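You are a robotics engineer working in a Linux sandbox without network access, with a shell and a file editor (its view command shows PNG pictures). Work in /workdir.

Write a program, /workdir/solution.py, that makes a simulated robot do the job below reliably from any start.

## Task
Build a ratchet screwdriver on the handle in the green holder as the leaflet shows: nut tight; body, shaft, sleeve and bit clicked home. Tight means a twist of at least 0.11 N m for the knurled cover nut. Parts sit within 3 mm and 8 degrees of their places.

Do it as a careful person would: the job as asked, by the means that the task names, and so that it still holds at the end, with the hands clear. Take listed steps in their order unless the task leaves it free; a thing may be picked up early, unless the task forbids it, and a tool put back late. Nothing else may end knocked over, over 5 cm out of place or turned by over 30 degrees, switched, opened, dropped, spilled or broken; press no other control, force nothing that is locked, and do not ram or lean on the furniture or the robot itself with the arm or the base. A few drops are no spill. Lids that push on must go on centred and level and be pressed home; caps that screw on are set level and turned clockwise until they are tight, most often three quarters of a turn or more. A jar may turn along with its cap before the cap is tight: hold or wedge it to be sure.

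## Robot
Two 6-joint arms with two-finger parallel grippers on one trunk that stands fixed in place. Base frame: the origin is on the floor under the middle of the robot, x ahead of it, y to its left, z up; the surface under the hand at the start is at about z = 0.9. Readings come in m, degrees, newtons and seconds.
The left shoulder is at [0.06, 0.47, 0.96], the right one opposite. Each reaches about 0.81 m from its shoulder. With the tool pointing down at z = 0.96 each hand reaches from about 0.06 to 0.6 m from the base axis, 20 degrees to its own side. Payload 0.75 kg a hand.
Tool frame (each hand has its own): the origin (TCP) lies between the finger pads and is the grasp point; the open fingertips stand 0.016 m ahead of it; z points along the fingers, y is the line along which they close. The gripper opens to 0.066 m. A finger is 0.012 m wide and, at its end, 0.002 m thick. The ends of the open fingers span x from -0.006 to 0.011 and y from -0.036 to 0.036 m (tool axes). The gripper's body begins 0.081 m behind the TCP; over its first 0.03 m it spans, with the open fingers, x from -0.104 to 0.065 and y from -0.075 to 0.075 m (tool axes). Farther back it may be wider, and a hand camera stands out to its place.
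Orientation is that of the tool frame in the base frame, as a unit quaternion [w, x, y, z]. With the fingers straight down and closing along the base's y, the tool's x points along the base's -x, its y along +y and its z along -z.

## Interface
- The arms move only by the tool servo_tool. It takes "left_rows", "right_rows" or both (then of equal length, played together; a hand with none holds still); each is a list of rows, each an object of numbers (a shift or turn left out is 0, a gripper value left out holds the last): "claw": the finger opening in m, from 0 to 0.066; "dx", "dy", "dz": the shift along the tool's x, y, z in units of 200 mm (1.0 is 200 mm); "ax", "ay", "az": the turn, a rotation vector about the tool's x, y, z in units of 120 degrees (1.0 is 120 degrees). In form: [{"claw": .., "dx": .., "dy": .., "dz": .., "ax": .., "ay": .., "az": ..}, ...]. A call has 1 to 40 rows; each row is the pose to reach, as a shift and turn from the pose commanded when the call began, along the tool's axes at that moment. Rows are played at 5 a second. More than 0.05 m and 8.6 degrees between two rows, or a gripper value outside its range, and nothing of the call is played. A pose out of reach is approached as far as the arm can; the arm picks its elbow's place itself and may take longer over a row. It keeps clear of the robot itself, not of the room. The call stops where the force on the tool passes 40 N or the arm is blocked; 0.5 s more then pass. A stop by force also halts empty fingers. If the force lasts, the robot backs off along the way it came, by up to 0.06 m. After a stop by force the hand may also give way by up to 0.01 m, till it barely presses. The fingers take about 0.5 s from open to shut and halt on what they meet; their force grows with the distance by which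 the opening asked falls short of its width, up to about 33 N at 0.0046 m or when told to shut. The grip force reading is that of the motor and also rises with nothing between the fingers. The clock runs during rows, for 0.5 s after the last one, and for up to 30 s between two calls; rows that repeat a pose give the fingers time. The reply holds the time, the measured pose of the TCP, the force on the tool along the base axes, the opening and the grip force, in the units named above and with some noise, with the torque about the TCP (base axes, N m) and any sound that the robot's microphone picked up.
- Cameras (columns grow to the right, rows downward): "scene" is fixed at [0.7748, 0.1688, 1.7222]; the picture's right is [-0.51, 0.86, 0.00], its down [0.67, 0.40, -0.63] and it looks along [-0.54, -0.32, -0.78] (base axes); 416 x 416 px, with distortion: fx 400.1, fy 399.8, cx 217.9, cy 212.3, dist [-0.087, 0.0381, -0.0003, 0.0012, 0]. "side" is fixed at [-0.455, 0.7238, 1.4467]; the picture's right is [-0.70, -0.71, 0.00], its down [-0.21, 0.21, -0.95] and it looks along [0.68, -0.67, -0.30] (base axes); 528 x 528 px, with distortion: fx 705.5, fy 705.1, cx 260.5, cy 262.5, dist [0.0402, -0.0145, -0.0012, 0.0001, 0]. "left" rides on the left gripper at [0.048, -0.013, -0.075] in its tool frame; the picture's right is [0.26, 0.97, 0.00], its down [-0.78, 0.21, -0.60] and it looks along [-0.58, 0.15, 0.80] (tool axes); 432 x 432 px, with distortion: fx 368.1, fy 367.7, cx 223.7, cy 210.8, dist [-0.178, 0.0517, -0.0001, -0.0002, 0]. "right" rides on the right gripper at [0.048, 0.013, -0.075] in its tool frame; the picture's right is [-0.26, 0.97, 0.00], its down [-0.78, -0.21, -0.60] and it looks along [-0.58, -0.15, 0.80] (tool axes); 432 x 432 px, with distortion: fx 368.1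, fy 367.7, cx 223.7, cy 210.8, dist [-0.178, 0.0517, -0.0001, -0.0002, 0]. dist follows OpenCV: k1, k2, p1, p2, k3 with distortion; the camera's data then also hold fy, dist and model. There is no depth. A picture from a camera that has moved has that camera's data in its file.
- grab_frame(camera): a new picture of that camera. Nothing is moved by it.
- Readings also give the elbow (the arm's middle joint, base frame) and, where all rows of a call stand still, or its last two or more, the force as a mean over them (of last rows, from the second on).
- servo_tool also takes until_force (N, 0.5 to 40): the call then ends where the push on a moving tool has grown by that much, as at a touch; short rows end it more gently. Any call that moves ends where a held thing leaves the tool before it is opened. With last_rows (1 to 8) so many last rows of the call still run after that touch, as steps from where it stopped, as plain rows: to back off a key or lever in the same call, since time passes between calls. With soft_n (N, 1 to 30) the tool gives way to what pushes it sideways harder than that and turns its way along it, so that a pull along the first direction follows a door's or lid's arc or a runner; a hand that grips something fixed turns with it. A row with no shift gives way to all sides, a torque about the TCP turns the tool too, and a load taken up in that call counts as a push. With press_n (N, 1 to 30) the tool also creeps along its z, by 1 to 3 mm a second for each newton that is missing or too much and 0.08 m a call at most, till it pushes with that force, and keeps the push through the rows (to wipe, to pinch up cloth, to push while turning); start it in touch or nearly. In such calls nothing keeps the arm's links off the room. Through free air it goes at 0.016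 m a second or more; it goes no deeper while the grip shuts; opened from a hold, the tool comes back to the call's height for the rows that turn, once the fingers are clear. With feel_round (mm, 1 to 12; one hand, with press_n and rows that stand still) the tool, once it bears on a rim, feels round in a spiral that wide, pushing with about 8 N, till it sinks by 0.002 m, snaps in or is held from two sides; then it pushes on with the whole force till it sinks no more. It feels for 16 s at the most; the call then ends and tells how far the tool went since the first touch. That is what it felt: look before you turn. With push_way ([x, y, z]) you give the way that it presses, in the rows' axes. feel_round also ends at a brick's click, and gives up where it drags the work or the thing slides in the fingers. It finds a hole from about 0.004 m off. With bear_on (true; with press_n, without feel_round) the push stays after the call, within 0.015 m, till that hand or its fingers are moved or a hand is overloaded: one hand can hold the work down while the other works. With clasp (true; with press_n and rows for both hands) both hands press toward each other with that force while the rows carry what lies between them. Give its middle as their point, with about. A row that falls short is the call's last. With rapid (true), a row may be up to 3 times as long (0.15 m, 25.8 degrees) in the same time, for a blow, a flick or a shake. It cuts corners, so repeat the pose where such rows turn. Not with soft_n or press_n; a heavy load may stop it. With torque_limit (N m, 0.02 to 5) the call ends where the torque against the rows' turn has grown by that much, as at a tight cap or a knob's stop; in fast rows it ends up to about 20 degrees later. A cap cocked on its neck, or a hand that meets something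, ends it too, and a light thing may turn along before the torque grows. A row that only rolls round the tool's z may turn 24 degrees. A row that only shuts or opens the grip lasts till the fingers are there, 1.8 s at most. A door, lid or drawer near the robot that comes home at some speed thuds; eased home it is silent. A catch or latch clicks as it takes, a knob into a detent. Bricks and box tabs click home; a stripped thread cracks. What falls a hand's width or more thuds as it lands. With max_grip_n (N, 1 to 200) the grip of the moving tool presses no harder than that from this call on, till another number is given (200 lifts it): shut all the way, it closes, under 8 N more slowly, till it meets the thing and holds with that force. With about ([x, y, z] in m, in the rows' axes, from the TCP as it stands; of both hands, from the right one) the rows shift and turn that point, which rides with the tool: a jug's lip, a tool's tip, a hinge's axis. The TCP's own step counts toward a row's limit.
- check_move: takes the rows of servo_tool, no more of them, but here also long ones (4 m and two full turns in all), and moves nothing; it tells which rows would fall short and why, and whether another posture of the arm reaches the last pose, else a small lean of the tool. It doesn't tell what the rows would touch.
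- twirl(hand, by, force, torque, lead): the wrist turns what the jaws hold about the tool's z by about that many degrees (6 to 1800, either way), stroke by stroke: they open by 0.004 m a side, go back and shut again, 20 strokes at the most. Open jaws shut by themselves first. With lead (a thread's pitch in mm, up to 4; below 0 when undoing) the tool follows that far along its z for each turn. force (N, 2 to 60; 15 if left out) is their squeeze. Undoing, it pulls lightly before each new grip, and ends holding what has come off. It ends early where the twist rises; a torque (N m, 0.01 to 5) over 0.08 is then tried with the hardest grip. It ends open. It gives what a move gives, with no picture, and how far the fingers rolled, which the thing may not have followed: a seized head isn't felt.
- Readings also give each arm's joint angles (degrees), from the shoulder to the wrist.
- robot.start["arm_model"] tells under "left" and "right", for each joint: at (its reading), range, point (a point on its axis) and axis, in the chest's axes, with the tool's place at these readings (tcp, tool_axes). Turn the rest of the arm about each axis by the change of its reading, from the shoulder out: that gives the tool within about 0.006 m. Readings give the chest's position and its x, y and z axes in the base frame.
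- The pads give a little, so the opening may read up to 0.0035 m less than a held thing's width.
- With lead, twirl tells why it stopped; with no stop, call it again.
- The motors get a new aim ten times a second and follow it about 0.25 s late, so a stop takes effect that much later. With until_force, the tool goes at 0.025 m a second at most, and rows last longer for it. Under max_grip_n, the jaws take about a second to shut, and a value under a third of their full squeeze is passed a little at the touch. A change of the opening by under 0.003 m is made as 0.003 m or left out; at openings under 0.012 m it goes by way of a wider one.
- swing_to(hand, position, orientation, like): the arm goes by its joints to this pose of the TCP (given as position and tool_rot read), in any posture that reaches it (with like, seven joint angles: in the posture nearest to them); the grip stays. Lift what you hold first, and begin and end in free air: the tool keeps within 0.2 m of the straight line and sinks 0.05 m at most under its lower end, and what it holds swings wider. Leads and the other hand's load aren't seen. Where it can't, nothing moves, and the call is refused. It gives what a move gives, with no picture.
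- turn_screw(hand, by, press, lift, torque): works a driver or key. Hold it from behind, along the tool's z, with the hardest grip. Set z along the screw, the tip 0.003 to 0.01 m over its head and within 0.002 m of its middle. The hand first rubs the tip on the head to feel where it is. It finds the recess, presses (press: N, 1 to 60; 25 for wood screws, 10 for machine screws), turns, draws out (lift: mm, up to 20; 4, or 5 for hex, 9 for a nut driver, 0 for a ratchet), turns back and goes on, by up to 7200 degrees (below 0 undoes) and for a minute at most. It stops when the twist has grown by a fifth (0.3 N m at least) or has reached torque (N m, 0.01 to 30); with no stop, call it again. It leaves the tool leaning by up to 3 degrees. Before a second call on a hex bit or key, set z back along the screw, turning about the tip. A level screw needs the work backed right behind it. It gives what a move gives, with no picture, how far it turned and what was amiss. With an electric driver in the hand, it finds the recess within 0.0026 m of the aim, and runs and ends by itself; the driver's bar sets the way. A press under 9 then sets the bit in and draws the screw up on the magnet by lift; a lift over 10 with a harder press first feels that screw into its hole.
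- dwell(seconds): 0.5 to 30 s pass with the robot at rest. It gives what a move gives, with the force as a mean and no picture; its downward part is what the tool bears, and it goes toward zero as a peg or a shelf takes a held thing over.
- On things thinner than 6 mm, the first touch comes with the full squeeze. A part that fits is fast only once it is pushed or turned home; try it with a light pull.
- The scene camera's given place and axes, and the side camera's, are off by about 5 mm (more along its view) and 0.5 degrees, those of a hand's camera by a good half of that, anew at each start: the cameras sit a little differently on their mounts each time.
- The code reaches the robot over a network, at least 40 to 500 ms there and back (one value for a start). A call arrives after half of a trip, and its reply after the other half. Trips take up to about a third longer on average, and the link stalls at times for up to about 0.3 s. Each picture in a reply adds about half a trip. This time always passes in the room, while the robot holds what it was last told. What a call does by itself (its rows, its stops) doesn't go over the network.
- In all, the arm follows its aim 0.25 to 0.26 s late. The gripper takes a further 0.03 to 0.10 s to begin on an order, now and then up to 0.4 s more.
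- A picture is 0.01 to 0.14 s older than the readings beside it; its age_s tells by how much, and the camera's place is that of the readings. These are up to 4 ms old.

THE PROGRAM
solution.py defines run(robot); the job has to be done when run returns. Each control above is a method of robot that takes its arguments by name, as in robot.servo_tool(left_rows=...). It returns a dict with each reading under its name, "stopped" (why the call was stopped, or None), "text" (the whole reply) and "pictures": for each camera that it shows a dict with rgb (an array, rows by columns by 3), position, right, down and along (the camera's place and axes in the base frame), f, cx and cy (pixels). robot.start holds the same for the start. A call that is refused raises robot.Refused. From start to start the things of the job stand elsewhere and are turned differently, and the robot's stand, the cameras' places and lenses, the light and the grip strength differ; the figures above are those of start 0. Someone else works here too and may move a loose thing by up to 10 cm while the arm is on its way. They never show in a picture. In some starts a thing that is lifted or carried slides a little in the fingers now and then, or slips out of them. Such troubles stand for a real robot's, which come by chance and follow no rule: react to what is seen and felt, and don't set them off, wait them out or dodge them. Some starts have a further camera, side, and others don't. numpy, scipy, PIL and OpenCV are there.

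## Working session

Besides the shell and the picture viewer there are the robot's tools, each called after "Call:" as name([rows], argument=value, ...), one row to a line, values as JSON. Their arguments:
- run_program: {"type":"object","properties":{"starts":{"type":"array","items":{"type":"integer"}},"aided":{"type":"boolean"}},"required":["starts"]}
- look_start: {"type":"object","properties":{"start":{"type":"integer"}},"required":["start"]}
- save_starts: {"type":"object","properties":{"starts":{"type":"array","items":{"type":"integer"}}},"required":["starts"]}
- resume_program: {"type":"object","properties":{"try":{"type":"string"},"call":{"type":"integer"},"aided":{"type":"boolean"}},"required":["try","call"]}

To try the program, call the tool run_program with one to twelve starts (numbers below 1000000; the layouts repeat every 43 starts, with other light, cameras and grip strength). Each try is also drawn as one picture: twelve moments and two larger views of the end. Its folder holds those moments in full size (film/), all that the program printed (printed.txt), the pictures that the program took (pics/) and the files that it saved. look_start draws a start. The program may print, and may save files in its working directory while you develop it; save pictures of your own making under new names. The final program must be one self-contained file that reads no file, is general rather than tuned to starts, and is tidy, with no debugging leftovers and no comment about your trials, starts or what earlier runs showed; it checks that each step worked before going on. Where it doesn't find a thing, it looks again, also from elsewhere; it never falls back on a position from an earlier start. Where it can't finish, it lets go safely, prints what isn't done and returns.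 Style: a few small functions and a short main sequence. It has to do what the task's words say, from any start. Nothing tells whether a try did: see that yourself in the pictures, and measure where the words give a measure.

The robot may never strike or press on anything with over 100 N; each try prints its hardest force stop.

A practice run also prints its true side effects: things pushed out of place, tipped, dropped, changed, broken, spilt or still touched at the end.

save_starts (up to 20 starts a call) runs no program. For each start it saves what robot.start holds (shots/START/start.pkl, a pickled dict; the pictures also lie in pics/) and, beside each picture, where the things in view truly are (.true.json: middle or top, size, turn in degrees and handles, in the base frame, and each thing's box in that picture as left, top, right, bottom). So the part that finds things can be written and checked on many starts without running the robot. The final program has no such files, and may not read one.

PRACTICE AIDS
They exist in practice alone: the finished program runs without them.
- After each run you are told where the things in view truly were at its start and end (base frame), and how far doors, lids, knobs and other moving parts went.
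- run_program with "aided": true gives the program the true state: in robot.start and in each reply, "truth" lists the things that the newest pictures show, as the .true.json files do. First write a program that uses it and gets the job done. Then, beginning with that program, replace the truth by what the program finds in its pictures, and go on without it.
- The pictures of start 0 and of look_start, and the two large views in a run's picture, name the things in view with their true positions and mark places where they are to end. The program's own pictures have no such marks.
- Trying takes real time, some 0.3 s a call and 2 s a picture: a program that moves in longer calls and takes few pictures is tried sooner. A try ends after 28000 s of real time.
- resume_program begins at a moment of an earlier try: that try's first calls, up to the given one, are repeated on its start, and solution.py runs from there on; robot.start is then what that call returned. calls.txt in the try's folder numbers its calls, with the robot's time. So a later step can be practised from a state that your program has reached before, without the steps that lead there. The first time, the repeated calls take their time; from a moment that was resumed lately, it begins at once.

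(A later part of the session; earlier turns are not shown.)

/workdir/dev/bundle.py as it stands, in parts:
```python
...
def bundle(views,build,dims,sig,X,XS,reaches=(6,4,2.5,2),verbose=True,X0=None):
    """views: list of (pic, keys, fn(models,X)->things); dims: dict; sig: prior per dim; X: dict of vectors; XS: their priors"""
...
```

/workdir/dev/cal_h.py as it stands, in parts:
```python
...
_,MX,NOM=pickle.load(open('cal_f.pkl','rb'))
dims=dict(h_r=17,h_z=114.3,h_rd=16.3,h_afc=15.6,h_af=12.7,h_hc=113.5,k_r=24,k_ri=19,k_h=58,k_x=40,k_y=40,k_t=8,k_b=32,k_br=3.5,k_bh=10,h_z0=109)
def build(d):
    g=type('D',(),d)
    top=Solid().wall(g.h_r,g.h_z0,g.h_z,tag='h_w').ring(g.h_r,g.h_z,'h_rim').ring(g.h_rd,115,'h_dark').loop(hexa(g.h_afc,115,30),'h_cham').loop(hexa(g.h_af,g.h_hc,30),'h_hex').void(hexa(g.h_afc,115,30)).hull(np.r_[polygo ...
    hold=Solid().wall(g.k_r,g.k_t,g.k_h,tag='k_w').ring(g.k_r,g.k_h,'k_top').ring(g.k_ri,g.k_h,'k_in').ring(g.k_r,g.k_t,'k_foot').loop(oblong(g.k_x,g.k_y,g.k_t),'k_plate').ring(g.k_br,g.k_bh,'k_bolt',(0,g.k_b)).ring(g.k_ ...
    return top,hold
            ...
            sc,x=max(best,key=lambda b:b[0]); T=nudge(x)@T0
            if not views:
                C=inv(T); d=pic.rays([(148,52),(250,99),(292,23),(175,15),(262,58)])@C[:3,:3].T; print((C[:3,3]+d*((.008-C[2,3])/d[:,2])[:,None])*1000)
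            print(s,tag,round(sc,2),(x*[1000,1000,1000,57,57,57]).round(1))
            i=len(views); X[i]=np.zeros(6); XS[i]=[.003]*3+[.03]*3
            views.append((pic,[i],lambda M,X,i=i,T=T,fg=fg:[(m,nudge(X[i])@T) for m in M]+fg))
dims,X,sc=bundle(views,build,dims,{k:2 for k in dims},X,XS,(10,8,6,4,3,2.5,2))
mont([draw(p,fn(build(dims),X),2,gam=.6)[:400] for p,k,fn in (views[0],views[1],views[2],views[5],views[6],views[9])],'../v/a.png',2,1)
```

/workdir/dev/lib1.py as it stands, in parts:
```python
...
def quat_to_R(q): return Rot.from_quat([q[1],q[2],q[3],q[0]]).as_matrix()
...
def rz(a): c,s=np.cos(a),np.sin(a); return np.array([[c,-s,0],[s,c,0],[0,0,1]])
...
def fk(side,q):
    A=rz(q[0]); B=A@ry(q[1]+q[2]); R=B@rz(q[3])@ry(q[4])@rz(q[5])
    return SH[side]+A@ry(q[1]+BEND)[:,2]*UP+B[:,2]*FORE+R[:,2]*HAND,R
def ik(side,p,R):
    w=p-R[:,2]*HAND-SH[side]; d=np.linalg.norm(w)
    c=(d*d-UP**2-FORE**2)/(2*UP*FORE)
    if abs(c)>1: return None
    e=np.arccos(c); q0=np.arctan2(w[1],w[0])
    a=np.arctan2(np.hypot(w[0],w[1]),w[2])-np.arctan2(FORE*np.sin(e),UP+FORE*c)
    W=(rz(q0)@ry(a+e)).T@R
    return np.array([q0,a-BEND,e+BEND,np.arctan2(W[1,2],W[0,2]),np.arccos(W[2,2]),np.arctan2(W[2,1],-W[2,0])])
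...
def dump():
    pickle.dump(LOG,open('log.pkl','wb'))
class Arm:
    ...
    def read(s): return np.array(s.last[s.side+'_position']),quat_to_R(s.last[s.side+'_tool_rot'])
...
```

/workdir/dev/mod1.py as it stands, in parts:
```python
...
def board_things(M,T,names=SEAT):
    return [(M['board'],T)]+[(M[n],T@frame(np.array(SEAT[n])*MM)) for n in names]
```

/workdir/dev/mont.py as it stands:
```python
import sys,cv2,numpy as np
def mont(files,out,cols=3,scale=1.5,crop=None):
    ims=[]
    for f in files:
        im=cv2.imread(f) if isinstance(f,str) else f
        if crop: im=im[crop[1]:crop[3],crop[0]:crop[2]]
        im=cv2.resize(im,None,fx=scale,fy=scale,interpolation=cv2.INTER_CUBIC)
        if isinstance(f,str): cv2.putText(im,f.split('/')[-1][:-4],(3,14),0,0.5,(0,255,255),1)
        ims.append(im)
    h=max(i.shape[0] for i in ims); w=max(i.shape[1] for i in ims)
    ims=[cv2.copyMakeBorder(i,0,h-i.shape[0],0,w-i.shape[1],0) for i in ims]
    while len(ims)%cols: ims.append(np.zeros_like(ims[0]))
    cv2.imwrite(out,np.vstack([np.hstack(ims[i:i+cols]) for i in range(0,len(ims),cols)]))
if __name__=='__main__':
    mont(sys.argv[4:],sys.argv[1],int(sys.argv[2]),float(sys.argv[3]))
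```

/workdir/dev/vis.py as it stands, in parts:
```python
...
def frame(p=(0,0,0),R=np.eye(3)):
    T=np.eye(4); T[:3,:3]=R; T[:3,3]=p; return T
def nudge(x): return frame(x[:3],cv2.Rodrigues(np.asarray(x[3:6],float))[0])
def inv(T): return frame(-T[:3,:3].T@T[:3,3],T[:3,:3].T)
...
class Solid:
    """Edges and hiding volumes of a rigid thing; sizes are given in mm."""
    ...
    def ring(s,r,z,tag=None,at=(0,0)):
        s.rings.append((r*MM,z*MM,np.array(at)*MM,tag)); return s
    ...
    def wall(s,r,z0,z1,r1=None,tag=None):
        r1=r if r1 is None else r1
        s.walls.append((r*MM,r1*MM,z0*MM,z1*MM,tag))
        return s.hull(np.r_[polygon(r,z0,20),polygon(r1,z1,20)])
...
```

View /workdir/v/a.png

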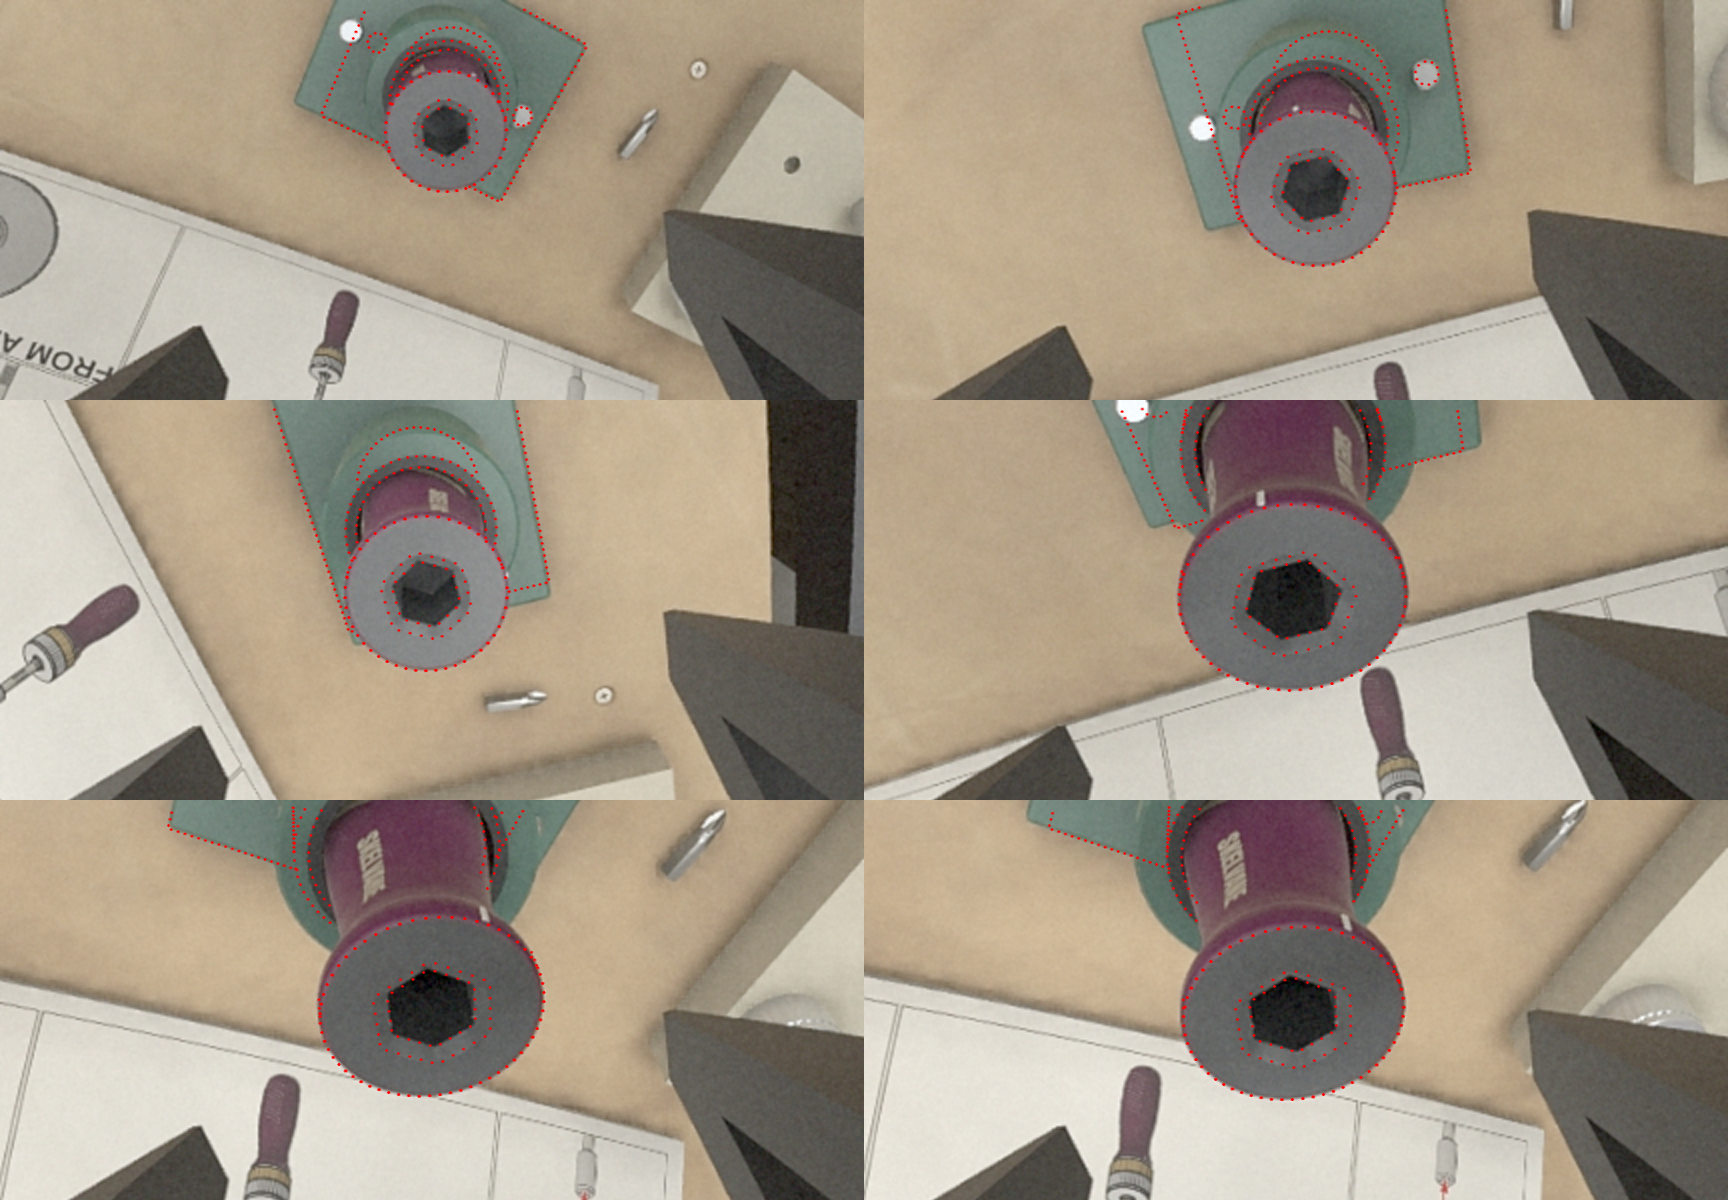

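```bash
cd /workdir/dev; python - <<'E'
s=open('cal_h.py').read()
s=s.replace("dims=dict(h_r=17,h_z=114.3,h_rd=16.3,h_afc=15.6,h_af=12.7,h_hc=113.5,k_r=24,k_ri=19,k_h=58,k_x=40,k_y=40,k_t=8,k_b=32,k_br=3.5,k_bh=10,h_z0=109)","dims=dict(h_r=17,h_z=111,h_rd=16.5,h_afc=16,h_af=12.8,h_hc=113.5,k_r=25.5,k_ri=20,k_rl=17,k_h=65,k_x=36,k_y=48,k_t=8,k_b=39,k_br=3.7,k_bh=11)\nPM=mod1.build(pickle.load(open('cal_p.pkl','rb'))[0]); BP={3:(.362,.0955,0),6:(.422,.068,-4),9:(.428,.075,-7.2)}")
s=s.replace("Solid().wall(g.h_r,g.h_z0,g.h_z,tag='h_w').ring(g.h_r,g.h_z,'h_rim')","Solid().ring(g.h_r,g.h_z,'h_rim')")
s=s.replace(".ring(g.k_ri,g.k_h,'k_in')",".ring(g.k_ri,g.k_h,'k_in').ring(g.k_rl,g.k_h,'k_lin')")
s=s.replace("            if not views:\n","            if 0:\n").replace("            print(s,tag,round","            if 0:print(s,tag,round")
s=s.replace("views.append((pic,[i],lambda M,X,i=i,T=T,fg=fg:[(m,nudge(X[i])@T) for m in M]+fg))","""key=('b',s); X[key]=np.zeros(3); XS[key]=[.002,.002,.02]; TB=frame([BP[s][0]-Hc[0],BP[s][1]-Hc[1],.025],rz(np.radians(BP[s][2])))
            views.append((pic,[i,key],lambda M,X,i=i,T=T,fg=fg,TB=TB,key=key:[(m,nudge(X[i])@T) for m in M]+fg+board_things(PM,nudge(X[i])@T@TB@frame([*X[key][:2],0],rz(X[key][2])),['nut','collar','sleeve'])))""")
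s=s.replace("(10,8,6,4,3,2.5,2))","(8,6,4,3,2.5,2))").replace("dims,X,sc=bundle(","dims,X,sc=bundle(views,build,dims,{},X,XS,(16,10,8),False)\ndims,X,sc=bundle(")
open('cal_h.py','w').write(s)
E
python cal_h.py
```

```text
reach 16 score 0.747
reach 10 score 0.767
reach 8 score 0.745
reach 8 score 0.805
reach 6 score 0.774
reach 4 score 0.747
reach 3 score 0.704
reach 2.5 score 0.674
reach 2 score 0.676
h_r=17.03(0.02) h_z=114.99(0.03) h_rd=17.03(0.02) h_afc=12.54(0.06) h_af=12.80(2.00) h_hc=113.50(2.00) k_r=26.74(0.05) k_ri=20.35(0.04) k_rl=17.44(0.04) k_h=63.58(0.14) k_x=37.58(0.08) k_y=49.44(0.11) k_t=7.62(0.35) k_b=38.72(0.12) k_br=4.08(0.06) k_bh=11.77(0.47)
  B_hole                       n=   87 like=0.82 rms=0.32
  B_top                        n= 1389 like=0.89 rms=0.18
  c_0                          n=   97 like=0.75 rms=0.32
  c_cham                       n=  174 like=0.44 rms=0.43
  c_in                         n=  108 like=0.55 rms=0.35
  c_in0                        n=   55 like=0.77 rms=0.31
  c_top                        n=  204 like=0.47 rms=0.47
  c_w                          n=   44 like=0.78 rms=0.32
  h_cham                       n=  432 like=0.32 rms=0.56
  h_dark                       n= 1208 like=0.68 rms=0.39
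  h_rim                        n= 1208 like=0.68 rms=0.39
  k_bolt                       n=  168 like=0.86 rms=0.25
  k_foot                       n=  165 like=0.61 rms=0.31
  k_in                         n=  538 like=0.77 rms=0.30
  k_lin                        n=  416 like=0.64 rms=0.35
  k_plate                      n= 1023 like=0.89 rms=0.17
  k_top                        n=  796 like=0.51 rms=0.40
  k_w                          n=   20 like=0.22 rms=0.54
  n_0                          n=  273 like=0.61 rms=0.32
  n_cham                       n=  126 like=0.46 rms=0.41
  n_in                         n=   79 like=0.74 rms=0.39
  n_k                          n=  240 like=0.42 rms=0.43
  n_top                        n=  331 like=0.55 rms=0.36
  n_w                          n=   83 like=0.40 rms=0.40
  v_0                          n=   44 like=0.60 rms=0.37
  v_1                          n=   71 like=0.43 rms=0.52
  v_hex                        n=   36 like=0.48 rms=0.48
  v_top                        n=   60 like=0.31 rms=0.57
  v_w                          n=   84 like=0.81 rms=0.23
```

View /workdir/v/a.png

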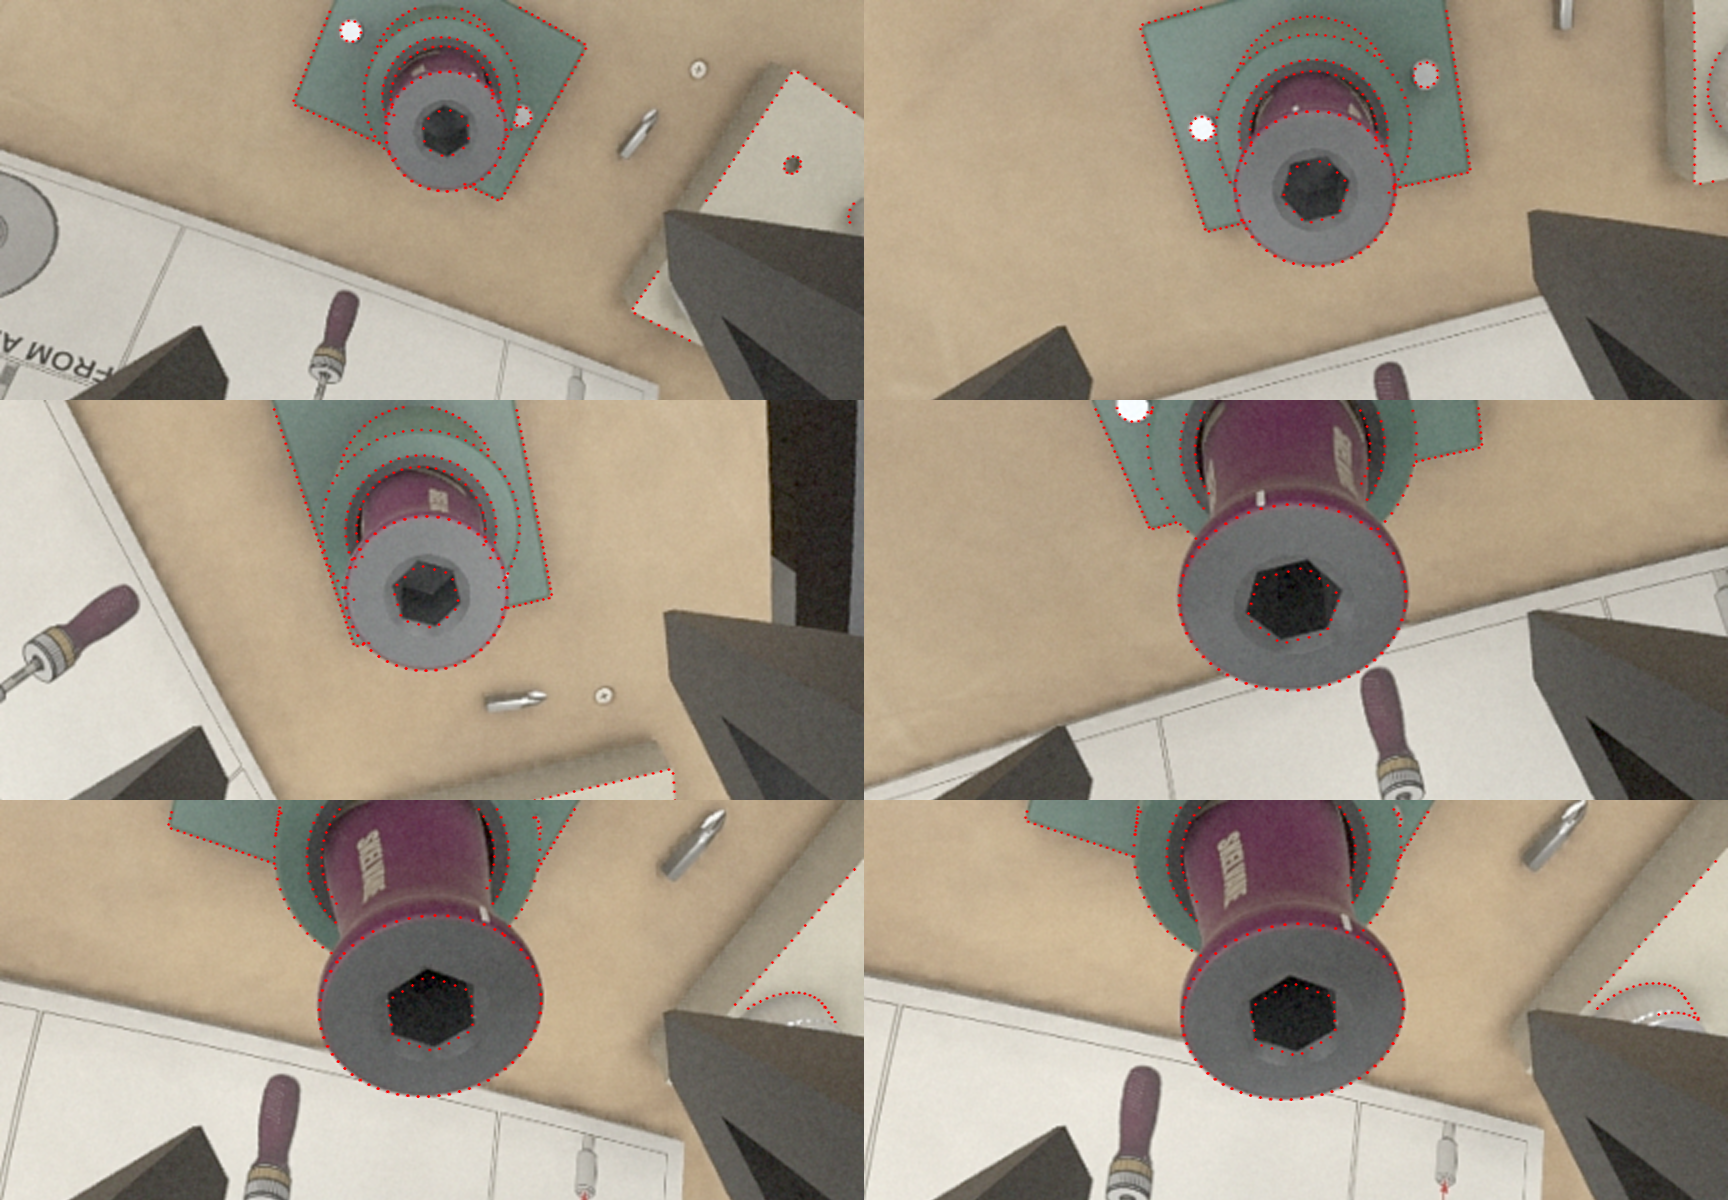

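```bash
cd /workdir/dev; cat > t5.py <<'E'
import pickle
from mod1 import *
from lib1 import ik,fk
F=pickle.load(open('fits.pkl','rb')); _,MX,NOM=pickle.load(open('cal_f.pkl','rb')); _,X=pickle.load(open('cal_p.pkl','rb'))
np.set_printoptions(suppress=True,linewidth=200)
out=[]
for i,f in enumerate(F):
    if i not in X: continue
    side=f['side']; cam=f['cam']@inv(nudge(X[i]))
    true=cam@inv(NOM[side]@nudge(MX[f['s'],side])); read=f['read']@inv(NOM[side])
    qr=ik(side,read[:3,3],read[:3,:3]); qt=ik(side,true[:3,3],true[:3,:3]); qc=ik(side,*f['cmd'])
    out.append((f['s'],side,true,read,qr,qc))
    if f['s']!=6: print(f['s'],side[0],np.degrees(qr).round(0),'dp',((true-read)[:3,3]*1000).round(1),'dR',Rot.from_matrix(true[:3,:3]@read[:3,:3].T).as_rotvec(degrees=True).round(1),'dq',np.degrees(qt-qr).round(1),'pic-reply',((read-f['tool'])[:3,3]*1000).round(1))
pickle.dump(out,open('t5.pkl','wb'))
E
python t5.py
```

```text
3 l [-51.  27.  49.   0. 105. -51.] dp [-1.2 -0.6  1.5] dR [-1.6  1.  -1.8] dq [ 0.6 -0.6  0.7 -1.8 -0.7  2. ] pic-reply [0.5 0.5 0.2]
3 l [-51.  28.  48.   0. 105.  -6.] dp [-1.4 -1.   1.3] dR [-1.5  1.  -1.8] dq [ 0.5 -0.5  0.6 -1.7 -0.6  1.9] pic-reply [0.7 0.7 0.3]
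3 l [-48.  23.  60.  -7.  93.  41.] dp [-1.9 -1.7  2.4] dR [-1.5  0.6 -1.6] dq [ 0.3 -0.4  0.3 -1.6 -0.4  1.8] pic-reply [0.9 0.9 0. ]
3 l [-40.  16.  85.  -0.  81. -40.] dp [-1.  -1.8  0.9] dR [-1.6  0.7 -1.2] dq [ 0.5 -0.3  0.2 -1.6 -0.4  2. ] pic-reply [ 0.7  0.7 -0.3]
3 l [-40.  16.  86.  -0.  79.  50.] dp [-1.6 -2.1  1.1] dR [-1.5  0.6 -1.2] dq [ 0.4 -0.3  0.3 -1.6 -0.4  1.9] pic-reply [ 0.9  0.6 -0.5]
3 l [-38.  -2. 112.  -5.  41.  10.] dp [-0.2 -0.8  2.3] dR [-0.8 -0.  -0.8] dq [ 0.4 -0.3  0.1 -1.8 -0.2  2.1] pic-reply [ 0.7  0.7 -0.4]
3 l [-50.  16.  85.  12.  70. -53.] dp [-1.6 -1.2  0.6] dR [-1.1  0.8 -1.3] dq [ 0.4 -0.4  0.4 -1.7 -0.6  2. ] pic-reply [ 0.8  0.8 -0.4]
3 l [-45.  24.  73.   0.  84.  45.] dp [-1.9 -1.9  1.4] dR [-1.5  0.8 -1.3] dq [ 0.4 -0.4  0.3 -1.6 -0.4  1.8] pic-reply [ 0.9  0.6 -0.6]
3 l [-44.   6.  99.   0.  74. -44.] dp [-1.4 -1.9  0.9] dR [-1.6  0.8 -1.1] dq [ 0.5 -0.3  0.2 -1.7 -0.4  2.1] pic-reply [ 0.9  0.5 -0.3]
3 l [-54.   6. 100.  13.  66. -59.] dp [-1.7 -1.   0.6] dR [-1.1  1.1 -1.2] dq [ 0.6 -0.4  0.2 -1.9 -0.5  2.2] pic-reply [ 0.7  0.9 -0.5]
3 l [-43.   5. 101. -12.  64.  51.] dp [-1.  -2.1  2.4] dR [-1.5  0.3 -0.9] dq [ 0.4 -0.3  0.2 -1.7 -0.3  2. ] pic-reply [ 0.7  0.8 -0.5]
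3 l [-52.  19.  81.   0.  81. -53.] dp [-1.7 -1.6  1.4] dR [-1.6  1.  -1.3] dq [ 0.5 -0.4  0.4 -1.8 -0.5  2.1] pic-reply [ 1.   0.8 -0.6]
3 l [-57.  17.  87.   3.  62. -13.] dp [-1.7 -1.5  1.9] dR [-1.1  0.8 -1.1] dq [ 0.4 -0.4  0.2 -1.8 -0.4  2. ] pic-reply [ 0.6  1.1 -0.2]
3 l [-65.  19.  86.  25.  66. -73.] dp [-2.1 -0.4  0.4] dR [-0.6  1.3 -1.2] dq [ 0.4 -0.5  0.3 -1.8 -0.6  2. ] pic-reply [ 0.7  1.  -0.5]
3 l [-50.  20.  72.   1.  74.  -5.] dp [-1.7 -1.4  2. ] dR [-1.2  0.6 -1.4] dq [ 0.4 -0.4  0.3 -1.7 -0.5  1.9] pic-reply [ 1.1  0.8 -0.4]
3 l [-60.  19.  82.  32.  66. -70.] dp [-1.6 -0.1 -0.2] dR [-0.5  1.3 -1.3] dq [ 0.5 -0.5  0.4 -1.9 -0.7  2.1] pic-reply [ 0.7  1.  -0.5]
3 l [-54.  25.  72.   3.  64.  -9.] dp [-1.4 -1.3  2.1] dR [-1.   0.6 -1.2] dq [ 0.4 -0.4  0.2 -1.7 -0.4  1.9] pic-reply [ 0.7  0.8 -0.4]
3 l [-57.  29.  69.   4.  53.  -9.] dp [-1.3 -0.7  2.4] dR [-1.   0.5 -1.3] dq [ 0.4 -0.5  0.6 -2.1 -0.8  2.3] pic-reply [ 0.7  0.9 -0.5]
3 l [-59.  21.  79.   3.  62. -10.] dp [-1.7 -1.2  2.2] dR [-1.   0.7 -1.2] dq [ 0.4 -0.4  0.3 -1.8 -0.5  2. ] pic-reply [ 0.7  0.9 -0.3]
3 l [-62.  29.  69.   4.  63. -14.] dp [-1.6 -1.2  2.6] dR [-1.1  0.8 -1.2] dq [ 0.4 -0.5  0.4 -1.8 -0.6  1.9] pic-reply [ 0.6  1.1 -0.7]
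3 l [-57.  32.  66. -11.  67.  35.] dp [-1.6 -1.4  3.4] dR [-1.4  0.6 -1.1] dq [ 0.3 -0.5  0.5 -1.8 -0.6  1.9] pic-reply [0.8 0.6 0.1]
3 l [-48.  -7. 118.   4.  24.  -6.] dp [-0.   0.5  2.7] dR [-0.6 -0.1 -0.6] dq [ 0.5 -0.4  0.1 -2.5 -0.3  2.7] pic-reply [ 1.   0.9 -0.5]
3 l [-58.   7. 101.  19.  29. -26.] dp [-0.4  0.3  2.5] dR [-0.5  0.3 -0.7] dq [ 0.4 -0.4  0.1 -2.3 -0.3  2.4] pic-reply [ 0.6  0.7 -0.5]
3 r [59. 23. 65. -5. 65. 10.] dp [ 1.8 -4.2  1.5] dR [0.2 1.9 0.3] dq [-1.2 -0.  -0.6  2.5  1.3 -1.6] pic-reply [-0.1 -0.5 -0.6]
3 r [59. 36. 54. -0. 90.  9.] dp [ 0.4 -2.9  2.8] dR [0.7 2.5 0.5] dq [-1.1  0.1 -0.6  2.4  1.3 -1.6] pic-reply [-0.1 -0.2  0. ]
3 r [60. 22. 81. -4. 58. 12.] dp [ 1.4 -3.5  1.7] dR [ 0.3  2.1 -0.1] dq [-1.2 -0.1 -0.5  2.6  1.2 -1.9] pic-reply [ 0.1 -0.6 -0.4]
3 r [ 65.  31.  69. -19.  75.  69.] dp [ 1.3 -4.5  1.1] dR [ 0.1  2.7 -0.2] dq [-1.3 -0.1 -0.6  2.7  1.3 -2. ] pic-reply [-0.2 -0.3 -0.6]
3 r [ 54.  25.  78.  13.  63. -40.] dp [ 0.8 -2.2  3.6] dR [0.9 1.9 0.2] dq [-1.1 -0.1 -0.3  2.5  1.2 -1.7] pic-reply [-0.  -0.5 -0.5]
3 r [54. 33. 61. -1. 73.  4.] dp [ 1.  -3.5  2. ] dR [0.8 2.  0.4] dq [-1.1 -0.1 -0.3  2.4  1.  -1.7] pic-reply [-0.4 -0.4 -0.4]
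3 r [63. 32. 64. -5. 68. 14.] dp [ 1.7 -3.8  1.7] dR [0.3 2.2 0.2] dq [-1.2 -0.1 -0.4  2.6  1.1 -1.7] pic-reply [ 0.2 -0.4 -0.2]
3 r [58. 34. 63. -5. 56. 10.] dp [ 2.6 -4.5  1.4] dR [ 0.2  2.  -0.1] dq [-1.1  0.  -0.6  2.5  1.4 -1.6] pic-reply [ 0.1 -0.3 -0.2]
9 l [-44.  43.  22.  -7. 109.  43.] dp [-3.9 -2.   1.8] dR [-1.8  0.2 -0.6] dq [ 0.1 -3.2  5.9 -1.4 -3.7  0.7] pic-reply [ 1.2  1.  -0.4]
9 l [-36.  34.  58.   0.  90. -36.] dp [-3.  -2.3  0.7] dR [-1.9  0.3 -0. ] dq [ 0.2 -1.   1.6 -1.7 -1.4  0.4] pic-reply [ 1.2  1.1 -0.7]
9 l [-36.  34.  60.   0.  89.  54.] dp [-3.6 -2.6  0.9] dR [-1.9  0.2  0. ] dq [ 0.2 -1.1  1.8 -1.7 -1.6  0.3] pic-reply [ 1.2  1.  -0.7]
9 l [-34.  12.  94.  -8.  45.  15.] dp [-1.8 -1.1  3.2] dR [-1.5 -0.2  0.5] dq [ 0.1 -0.8  0.9 -1.3 -1.2  0.2] pic-reply [ 1.2  1.  -0.7]
9 l [-45.  32.  63.  11.  77. -47.] dp [-2.7 -2.1  0.1] dR [-1.5  0.4  0.1] dq [ 0.1 -0.7  1.1 -1.3 -1.1 -0.1] pic-reply [ 0.9  0.7 -1. ]
9 l [-42.  42.  42.   0.  97.  48.] dp [-3.6 -2.2  0.8] dR [-1.9  0.4 -0.3] dq [ 0.2 -1.6  2.7 -1.7 -2.1  0.4] pic-reply [ 1.1  0.7 -0.7]
9 l [-39.  21.  81.   0.  80. -38.] dp [-3.3 -3.1  0.8] dR [-1.8  0.4  0.2] dq [ 0.2 -0.7  1.  -1.7 -1.1  0.4] pic-reply [ 1.2  0.8 -0.8]
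9 l [-48.  18.  84.  12.  69. -51.] dp [-3.8 -2.8  0.3] dR [-1.6  0.7  0.1] dq [ 0.1 -0.6  0.7 -1.6 -0.9  0.2] pic-reply [ 1.1  0.8 -0.2]
9 l [-38.  18.  84. -12.  70.  55.] dp [-2.6 -3.2  2.5] dR [-1.9  0.1  0.3] dq [ 0.1 -0.8  1.1 -1.7 -1.4  0.4] pic-reply [ 1.2  0.7 -0.9]
9 l [-47.  34.  61.  -0.  88. -47.] dp [-3.1 -3.1  1.1] dR [-1.9  0.6 -0. ] dq [ 0.2 -0.8  1.2 -1.8 -1.3  0.4] pic-reply [ 0.7  0.9 -0.9]
9 l [-52.  28.  72.   2.  67.  -7.] dp [-3.1 -3.1  1.6] dR [-1.7  0.6  0.1] dq [ 0.1 -0.6  0.9 -1.6 -1.2  0.2] pic-reply [ 1.2  0.9 -0.8]
9 l [-59.  28.  72.  22.  69. -65.] dp [-3.5 -2.1 -0.1] dR [-1.4  0.9 -0.1] dq [ 0.1 -0.6  0.7 -1.5 -0.9  0.1] pic-reply [ 0.8  0.8 -0.7]
9 l [-46.  38.  47.   0.  83.  -1.] dp [-3.  -2.3  1.7] dR [-1.7  0.5 -0.2] dq [ 0.2 -1.1  1.7 -1.6 -1.6  0.3] pic-reply [ 1.   1.  -0.2]
9 l [-55.  32.  63.  30.  70. -61.] dp [-3.4 -1.2 -0.3] dR [-1.3  0.9 -0.3] dq [ 0.1 -0.8  1.  -1.5 -0.9  0.1] pic-reply [ 1.   0.8 -0.8]
9 l [-54.  42.  48.   2.  61.  -4.] dp [-2.2 -1.8  2.8] dR [-1.7  0.4 -0.1] dq [ 0.2 -1.1  1.8 -1.5 -1.9  0.3] pic-reply [ 1.1  1.  -1.1]
9 l [-55.  32.  64.   2.  68.  -5.] dp [-1.6 -1.6  1.7] dR [-2.3  0.8 -0.9] dq [ 0.6 -1.   1.7 -2.6 -2.1  1.9] pic-reply [ 1.   0.8 -0.9]
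9 l [-58.  40.  53.   3.  69.  -9.] dp [-4.4  0.4  5. ] dR [-1.9  2.5 -1.4] dq [ 0.9 -1.2  1.2 -3.9 -0.4  2.7] pic-reply [ 1.4  0.7 -0.1]
9 l [-53.  44.  47. -12.  76.  38.] dp [-2.3 -0.2  5.2] dR [-2.1  0.1  0.7] dq [ 0.2 -2.2  3.5 -1.4 -2.9  0.1] pic-reply [ 1.5  0.6 -0.3]
9 l [-42.   5. 104.  -5.  27.   7.] dp [-1.1 -0.2  3.4] dR [-1.4 -0.   0.6] dq [ 0.  -0.6  0.6 -1.  -1.  -0.2] pic-reply [ 1.2  1.  -0.7]
9 l [-53.  17.  88.  10.  32. -14.] dp [ 1.7 -3.9  2.9] dR [-0.3  0.6 -1. ] dq [ 0.4  0.6 -1.6 -3.   0.9  3.2] pic-reply [ 1.3  0.9 -0.4]
9 r [52. 27. 59. -1. 66.  2.] dp [-0.7  2.2  4.7] dR [ 1.  -0.9  2.4] dq [-0.2 -0.7  0.7  1.3 -1.4 -2.9] pic-reply [-0.3 -0.7 -0.7]
9 r [53. 41. 47. -0. 93.  3.] dp [-1.   3.4  2.3] dR [1.9 0.2 2.7] dq [-0.2 -0.8  1.1  1.3 -1.6 -2.9] pic-reply [-0.3 -0.1 -0.7]
9 r [ 59.  31.  65. -18.  74.  63.] dp [-1.8  2.9  2.4] dR [0.9 0.6 2.8] dq [-0.2 -0.7  0.7  1.5 -1.3 -3. ] pic-reply [-0.2 -0.4 -0.1]
9 r [ 49.  29.  71.  14.  67. -45.] dp [-0.2  3.   4.4] dR [ 1.9 -0.9  2. ] dq [-0.2 -0.7  0.7  1.3 -1.4 -3. ] pic-reply [-0.3 -0.5 -0.8]
9 r [48. 36. 54.  1. 76. -2.] dp [-0.7  2.8  3.5] dR [ 1.5 -0.6  2.6] dq [-0.2 -0.9  1.1  1.4 -1.6 -3. ] pic-reply [ 0.1 -0.2 -0.3]
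9 r [56. 35. 57. -2. 70.  7.] dp [-1.2  2.8  3.8] dR [ 1.3 -0.4  2.5] dq [-0.2 -0.8  0.9  1.3 -1.5 -2.8] pic-reply [0.  0.  0.1]
```

```bash
cd /workdir/dev; cat > t6.py <<'E'
import pickle
from lib1 import *
np.set_printoptions(suppress=True,linewidth=200)
def jac(side,q):
    p,R=fk(side,q); J=[]
    for i in range(6):
        d=np.zeros(6); d[i]=1e-6; p2,R2=fk(side,q+d); J.append(np.r_[(p2-p)/1e-6,Rot.from_matrix(R2@R.T).as_rotvec()/1e-6])
    return np.array(J).T
for s in (3,6,9):
  for sd in ('left','right'):
    E=[];T=[];Q=[]
    for tag,r in pickle.load(open(f'../runs/005_start{s}/log.pkl','rb')):
        if r['side']!=sd or tag[0]=='finger': continue
        q=ik(sd,np.array(r[sd+'_position']),quat_to_R(r[sd+'_tool_rot'])); c=ik(sd,*r['cmd'])
        E.append(np.degrees(q-c)); T.append(jac(sd,q).T@np.r_[r[sd+'_wrist_force'],r[sd+'_torque']]); Q.append(q)
    E,T=np.array(E),np.array(T)
    print(s,sd)
    for i in range(6):
        k,b=np.polyfit(E[:,i],T[:,i],1); print('  j',i,'Nm/deg %.3f  zero at %.2f  rms %.3f  err range %.2f %.2f  torque range %.2f %.2f'%(k,-b/k,np.std(T[:,i]-k*E[:,i]-b),E[:,i].min(),E[:,i].max(),T[:,i].min(),T[:,i].max()))
print(r['text'])
E
python t6.py
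```

```text
3 left
  j 0 Nm/deg -0.818  zero at 0.01  rms 0.337  err range -0.13 0.27  torque range -0.93 0.61
  j 1 Nm/deg 0.218  zero at 4.64  rms 0.650  err range -0.36 2.62  torque range -1.50 1.49
  j 2 Nm/deg 1.632  zero at 0.55  rms 0.942  err range -0.79 1.11  torque range -3.07 2.96
  j 3 Nm/deg -0.095  zero at 0.17  rms 0.120  err range -0.62 0.45  torque range -0.21 0.30
  j 4 Nm/deg -0.708  zero at -0.04  rms 0.846  err range -0.02 1.12  torque range -2.30 2.22
  j 5 Nm/deg -0.026  zero at -0.03  rms 0.018  err range -0.53 0.56  torque range -0.04 0.02
3 right
  j 0 Nm/deg -0.521  zero at 0.09  rms 0.296  err range -0.19 0.15  torque range -0.45 0.98
  j 1 Nm/deg 0.192  zero at 3.70  rms 0.418  err range 0.07 2.53  torque range -1.41 0.63
  j 2 Nm/deg 1.707  zero at 0.94  rms 0.758  err range -0.51 0.90  torque range -2.33 1.79
  j 3 Nm/deg -0.106  zero at -0.02  rms 0.083  err range -0.38 0.38  torque range -0.20 0.15
  j 4 Nm/deg -1.830  zero at -0.16  rms 0.607  err range -0.30 0.89  torque range -1.85 1.51
  j 5 Nm/deg 0.012  zero at -1.21  rms 0.027  err range -0.49 0.42  torque range -0.04 0.06
6 left
  j 0 Nm/deg -1.828  zero at -0.10  rms 0.304  err range -0.26 0.13  torque range -0.89 0.50
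  j 1 Nm/deg 0.192  zero at 7.01  rms 0.674  err range -0.13 3.03  torque range -3.42 -0.09
  j 2 Nm/deg 0.280  zero at 8.02  rms 0.857  err range -1.74 1.27  torque range -4.29 -0.99
  j 3 Nm/deg -0.111  zero at 0.18  rms 0.118  err range -0.45 0.37  torque range -0.17 0.32
  j 4 Nm/deg -0.412  zero at -3.35  rms 0.821  err range -0.55 1.44  torque range -3.07 -0.20
  j 5 Nm/deg -0.003  zero at -1.70  rms 0.025  err range -0.62 0.34  torque range -0.05 0.08
6 right
  j 0 Nm/deg 0.002  zero at -10.16  rms 0.208  err range -0.17 0.31  torque range -0.42 0.36
  j 1 Nm/deg 0.697  zero at 2.65  rms 1.705  err range -0.24 2.79  torque range -8.42 1.60
  j 2 Nm/deg 1.871  zero at 0.98  rms 1.176  err range -0.77 1.54  torque range -6.16 2.69
  j 3 Nm/deg 0.020  zero at 0.94  rms 0.178  err range -0.41 0.25  torque range -0.70 0.21
  j 4 Nm/deg -1.440  zero at -0.36  rms 0.672  err range -0.94 0.79  torque range -2.17 1.92
  j 5 Nm/deg 0.028  zero at -0.12  rms 0.036  err range -0.47 0.53  torque range -0.07 0.09
9 left
  j 0 Nm/deg 0.299  zero at -0.14  rms 0.513  err range -0.18 0.19  torque range -1.30 1.13
  j 1 Nm/deg 0.163  zero at 7.04  rms 0.811  err range 0.09 3.06  torque range -3.51 1.42
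  j 2 Nm/deg -1.624  zero at -1.43  rms 0.842  err range -2.02 0.45  torque range -3.23 2.18
  j 3 Nm/deg -0.115  zero at 0.53  rms 0.111  err range -0.57 0.44  torque range -0.12 0.28
  j 4 Nm/deg 1.913  zero at 1.15  rms 0.936  err range 0.14 1.46  torque range -2.82 2.22
  j 5 Nm/deg -0.023  zero at -0.37  rms 0.046  err range -0.33 0.65  torque range -0.16 0.07
9 right
  j 0 Nm/deg -0.102  zero at -0.25  rms 0.180  err range -0.29 0.23  torque range -0.33 0.33
  j 1 Nm/deg 0.689  zero at 2.36  rms 1.231  err range -0.25 2.34  torque range -6.23 0.60
  j 2 Nm/deg 1.994  zero at 0.72  rms 0.734  err range -0.61 1.02  torque range -4.01 2.17
  j 3 Nm/deg -0.125  zero at -0.16  rms 0.111  err range -0.42 0.53  torque range -0.34 0.18
  j 4 Nm/deg -1.906  zero at -0.01  rms 0.521  err range -0.50 0.89  torque range -1.74 2.01
  j 5 Nm/deg -0.003  zero at 1.36  rms 0.029  err range -0.49 0.42  torque range -0.05 0.07
clock: 197.7
left_position: [0.2813, 0.2993, 1.1452]
left_tool_rot: [-0.007, 0.259, 0.966, 0.004]
left_wrist_force: [-0.4, -0.6, -1.0]
left_torque: [0.01, 0.02, -0.01]
left_gripper_width: 0.066
left_grip_force: 0.1
left_joint angles: [37.7, -12.4, 0.0, 87.1, 0.0, 106.3, 7.6]
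left_elbow: [0.055, 0.4739, 1.266]
right_position: [0.4501, 0.0143, 0.9668]
right_tool_rot: [0.219, -0.411, 0.879, 0.101]
right_wrist_force: [4.5, 5.9, 2.3]
right_torque: [-0.16, 0.08, 0.03]
right_gripper_width: 0.066
right_grip_force: 0.0
right_joint angles: [51.4, 37.3, 0.0, 56.4, -0.8, 58.5, 1.5]
right_elbow: [0.2028, -0.291, 1.163]
right joints allow a turn about the tool's z of: [170.0, -170.0]
chest position: [0.0001, 0.0, 0.9602]
chest axes: [[1.0, 0.0, 0.0], [0.0, 1.0, 0.0], [0.0, 0.0, 1.0]]
```

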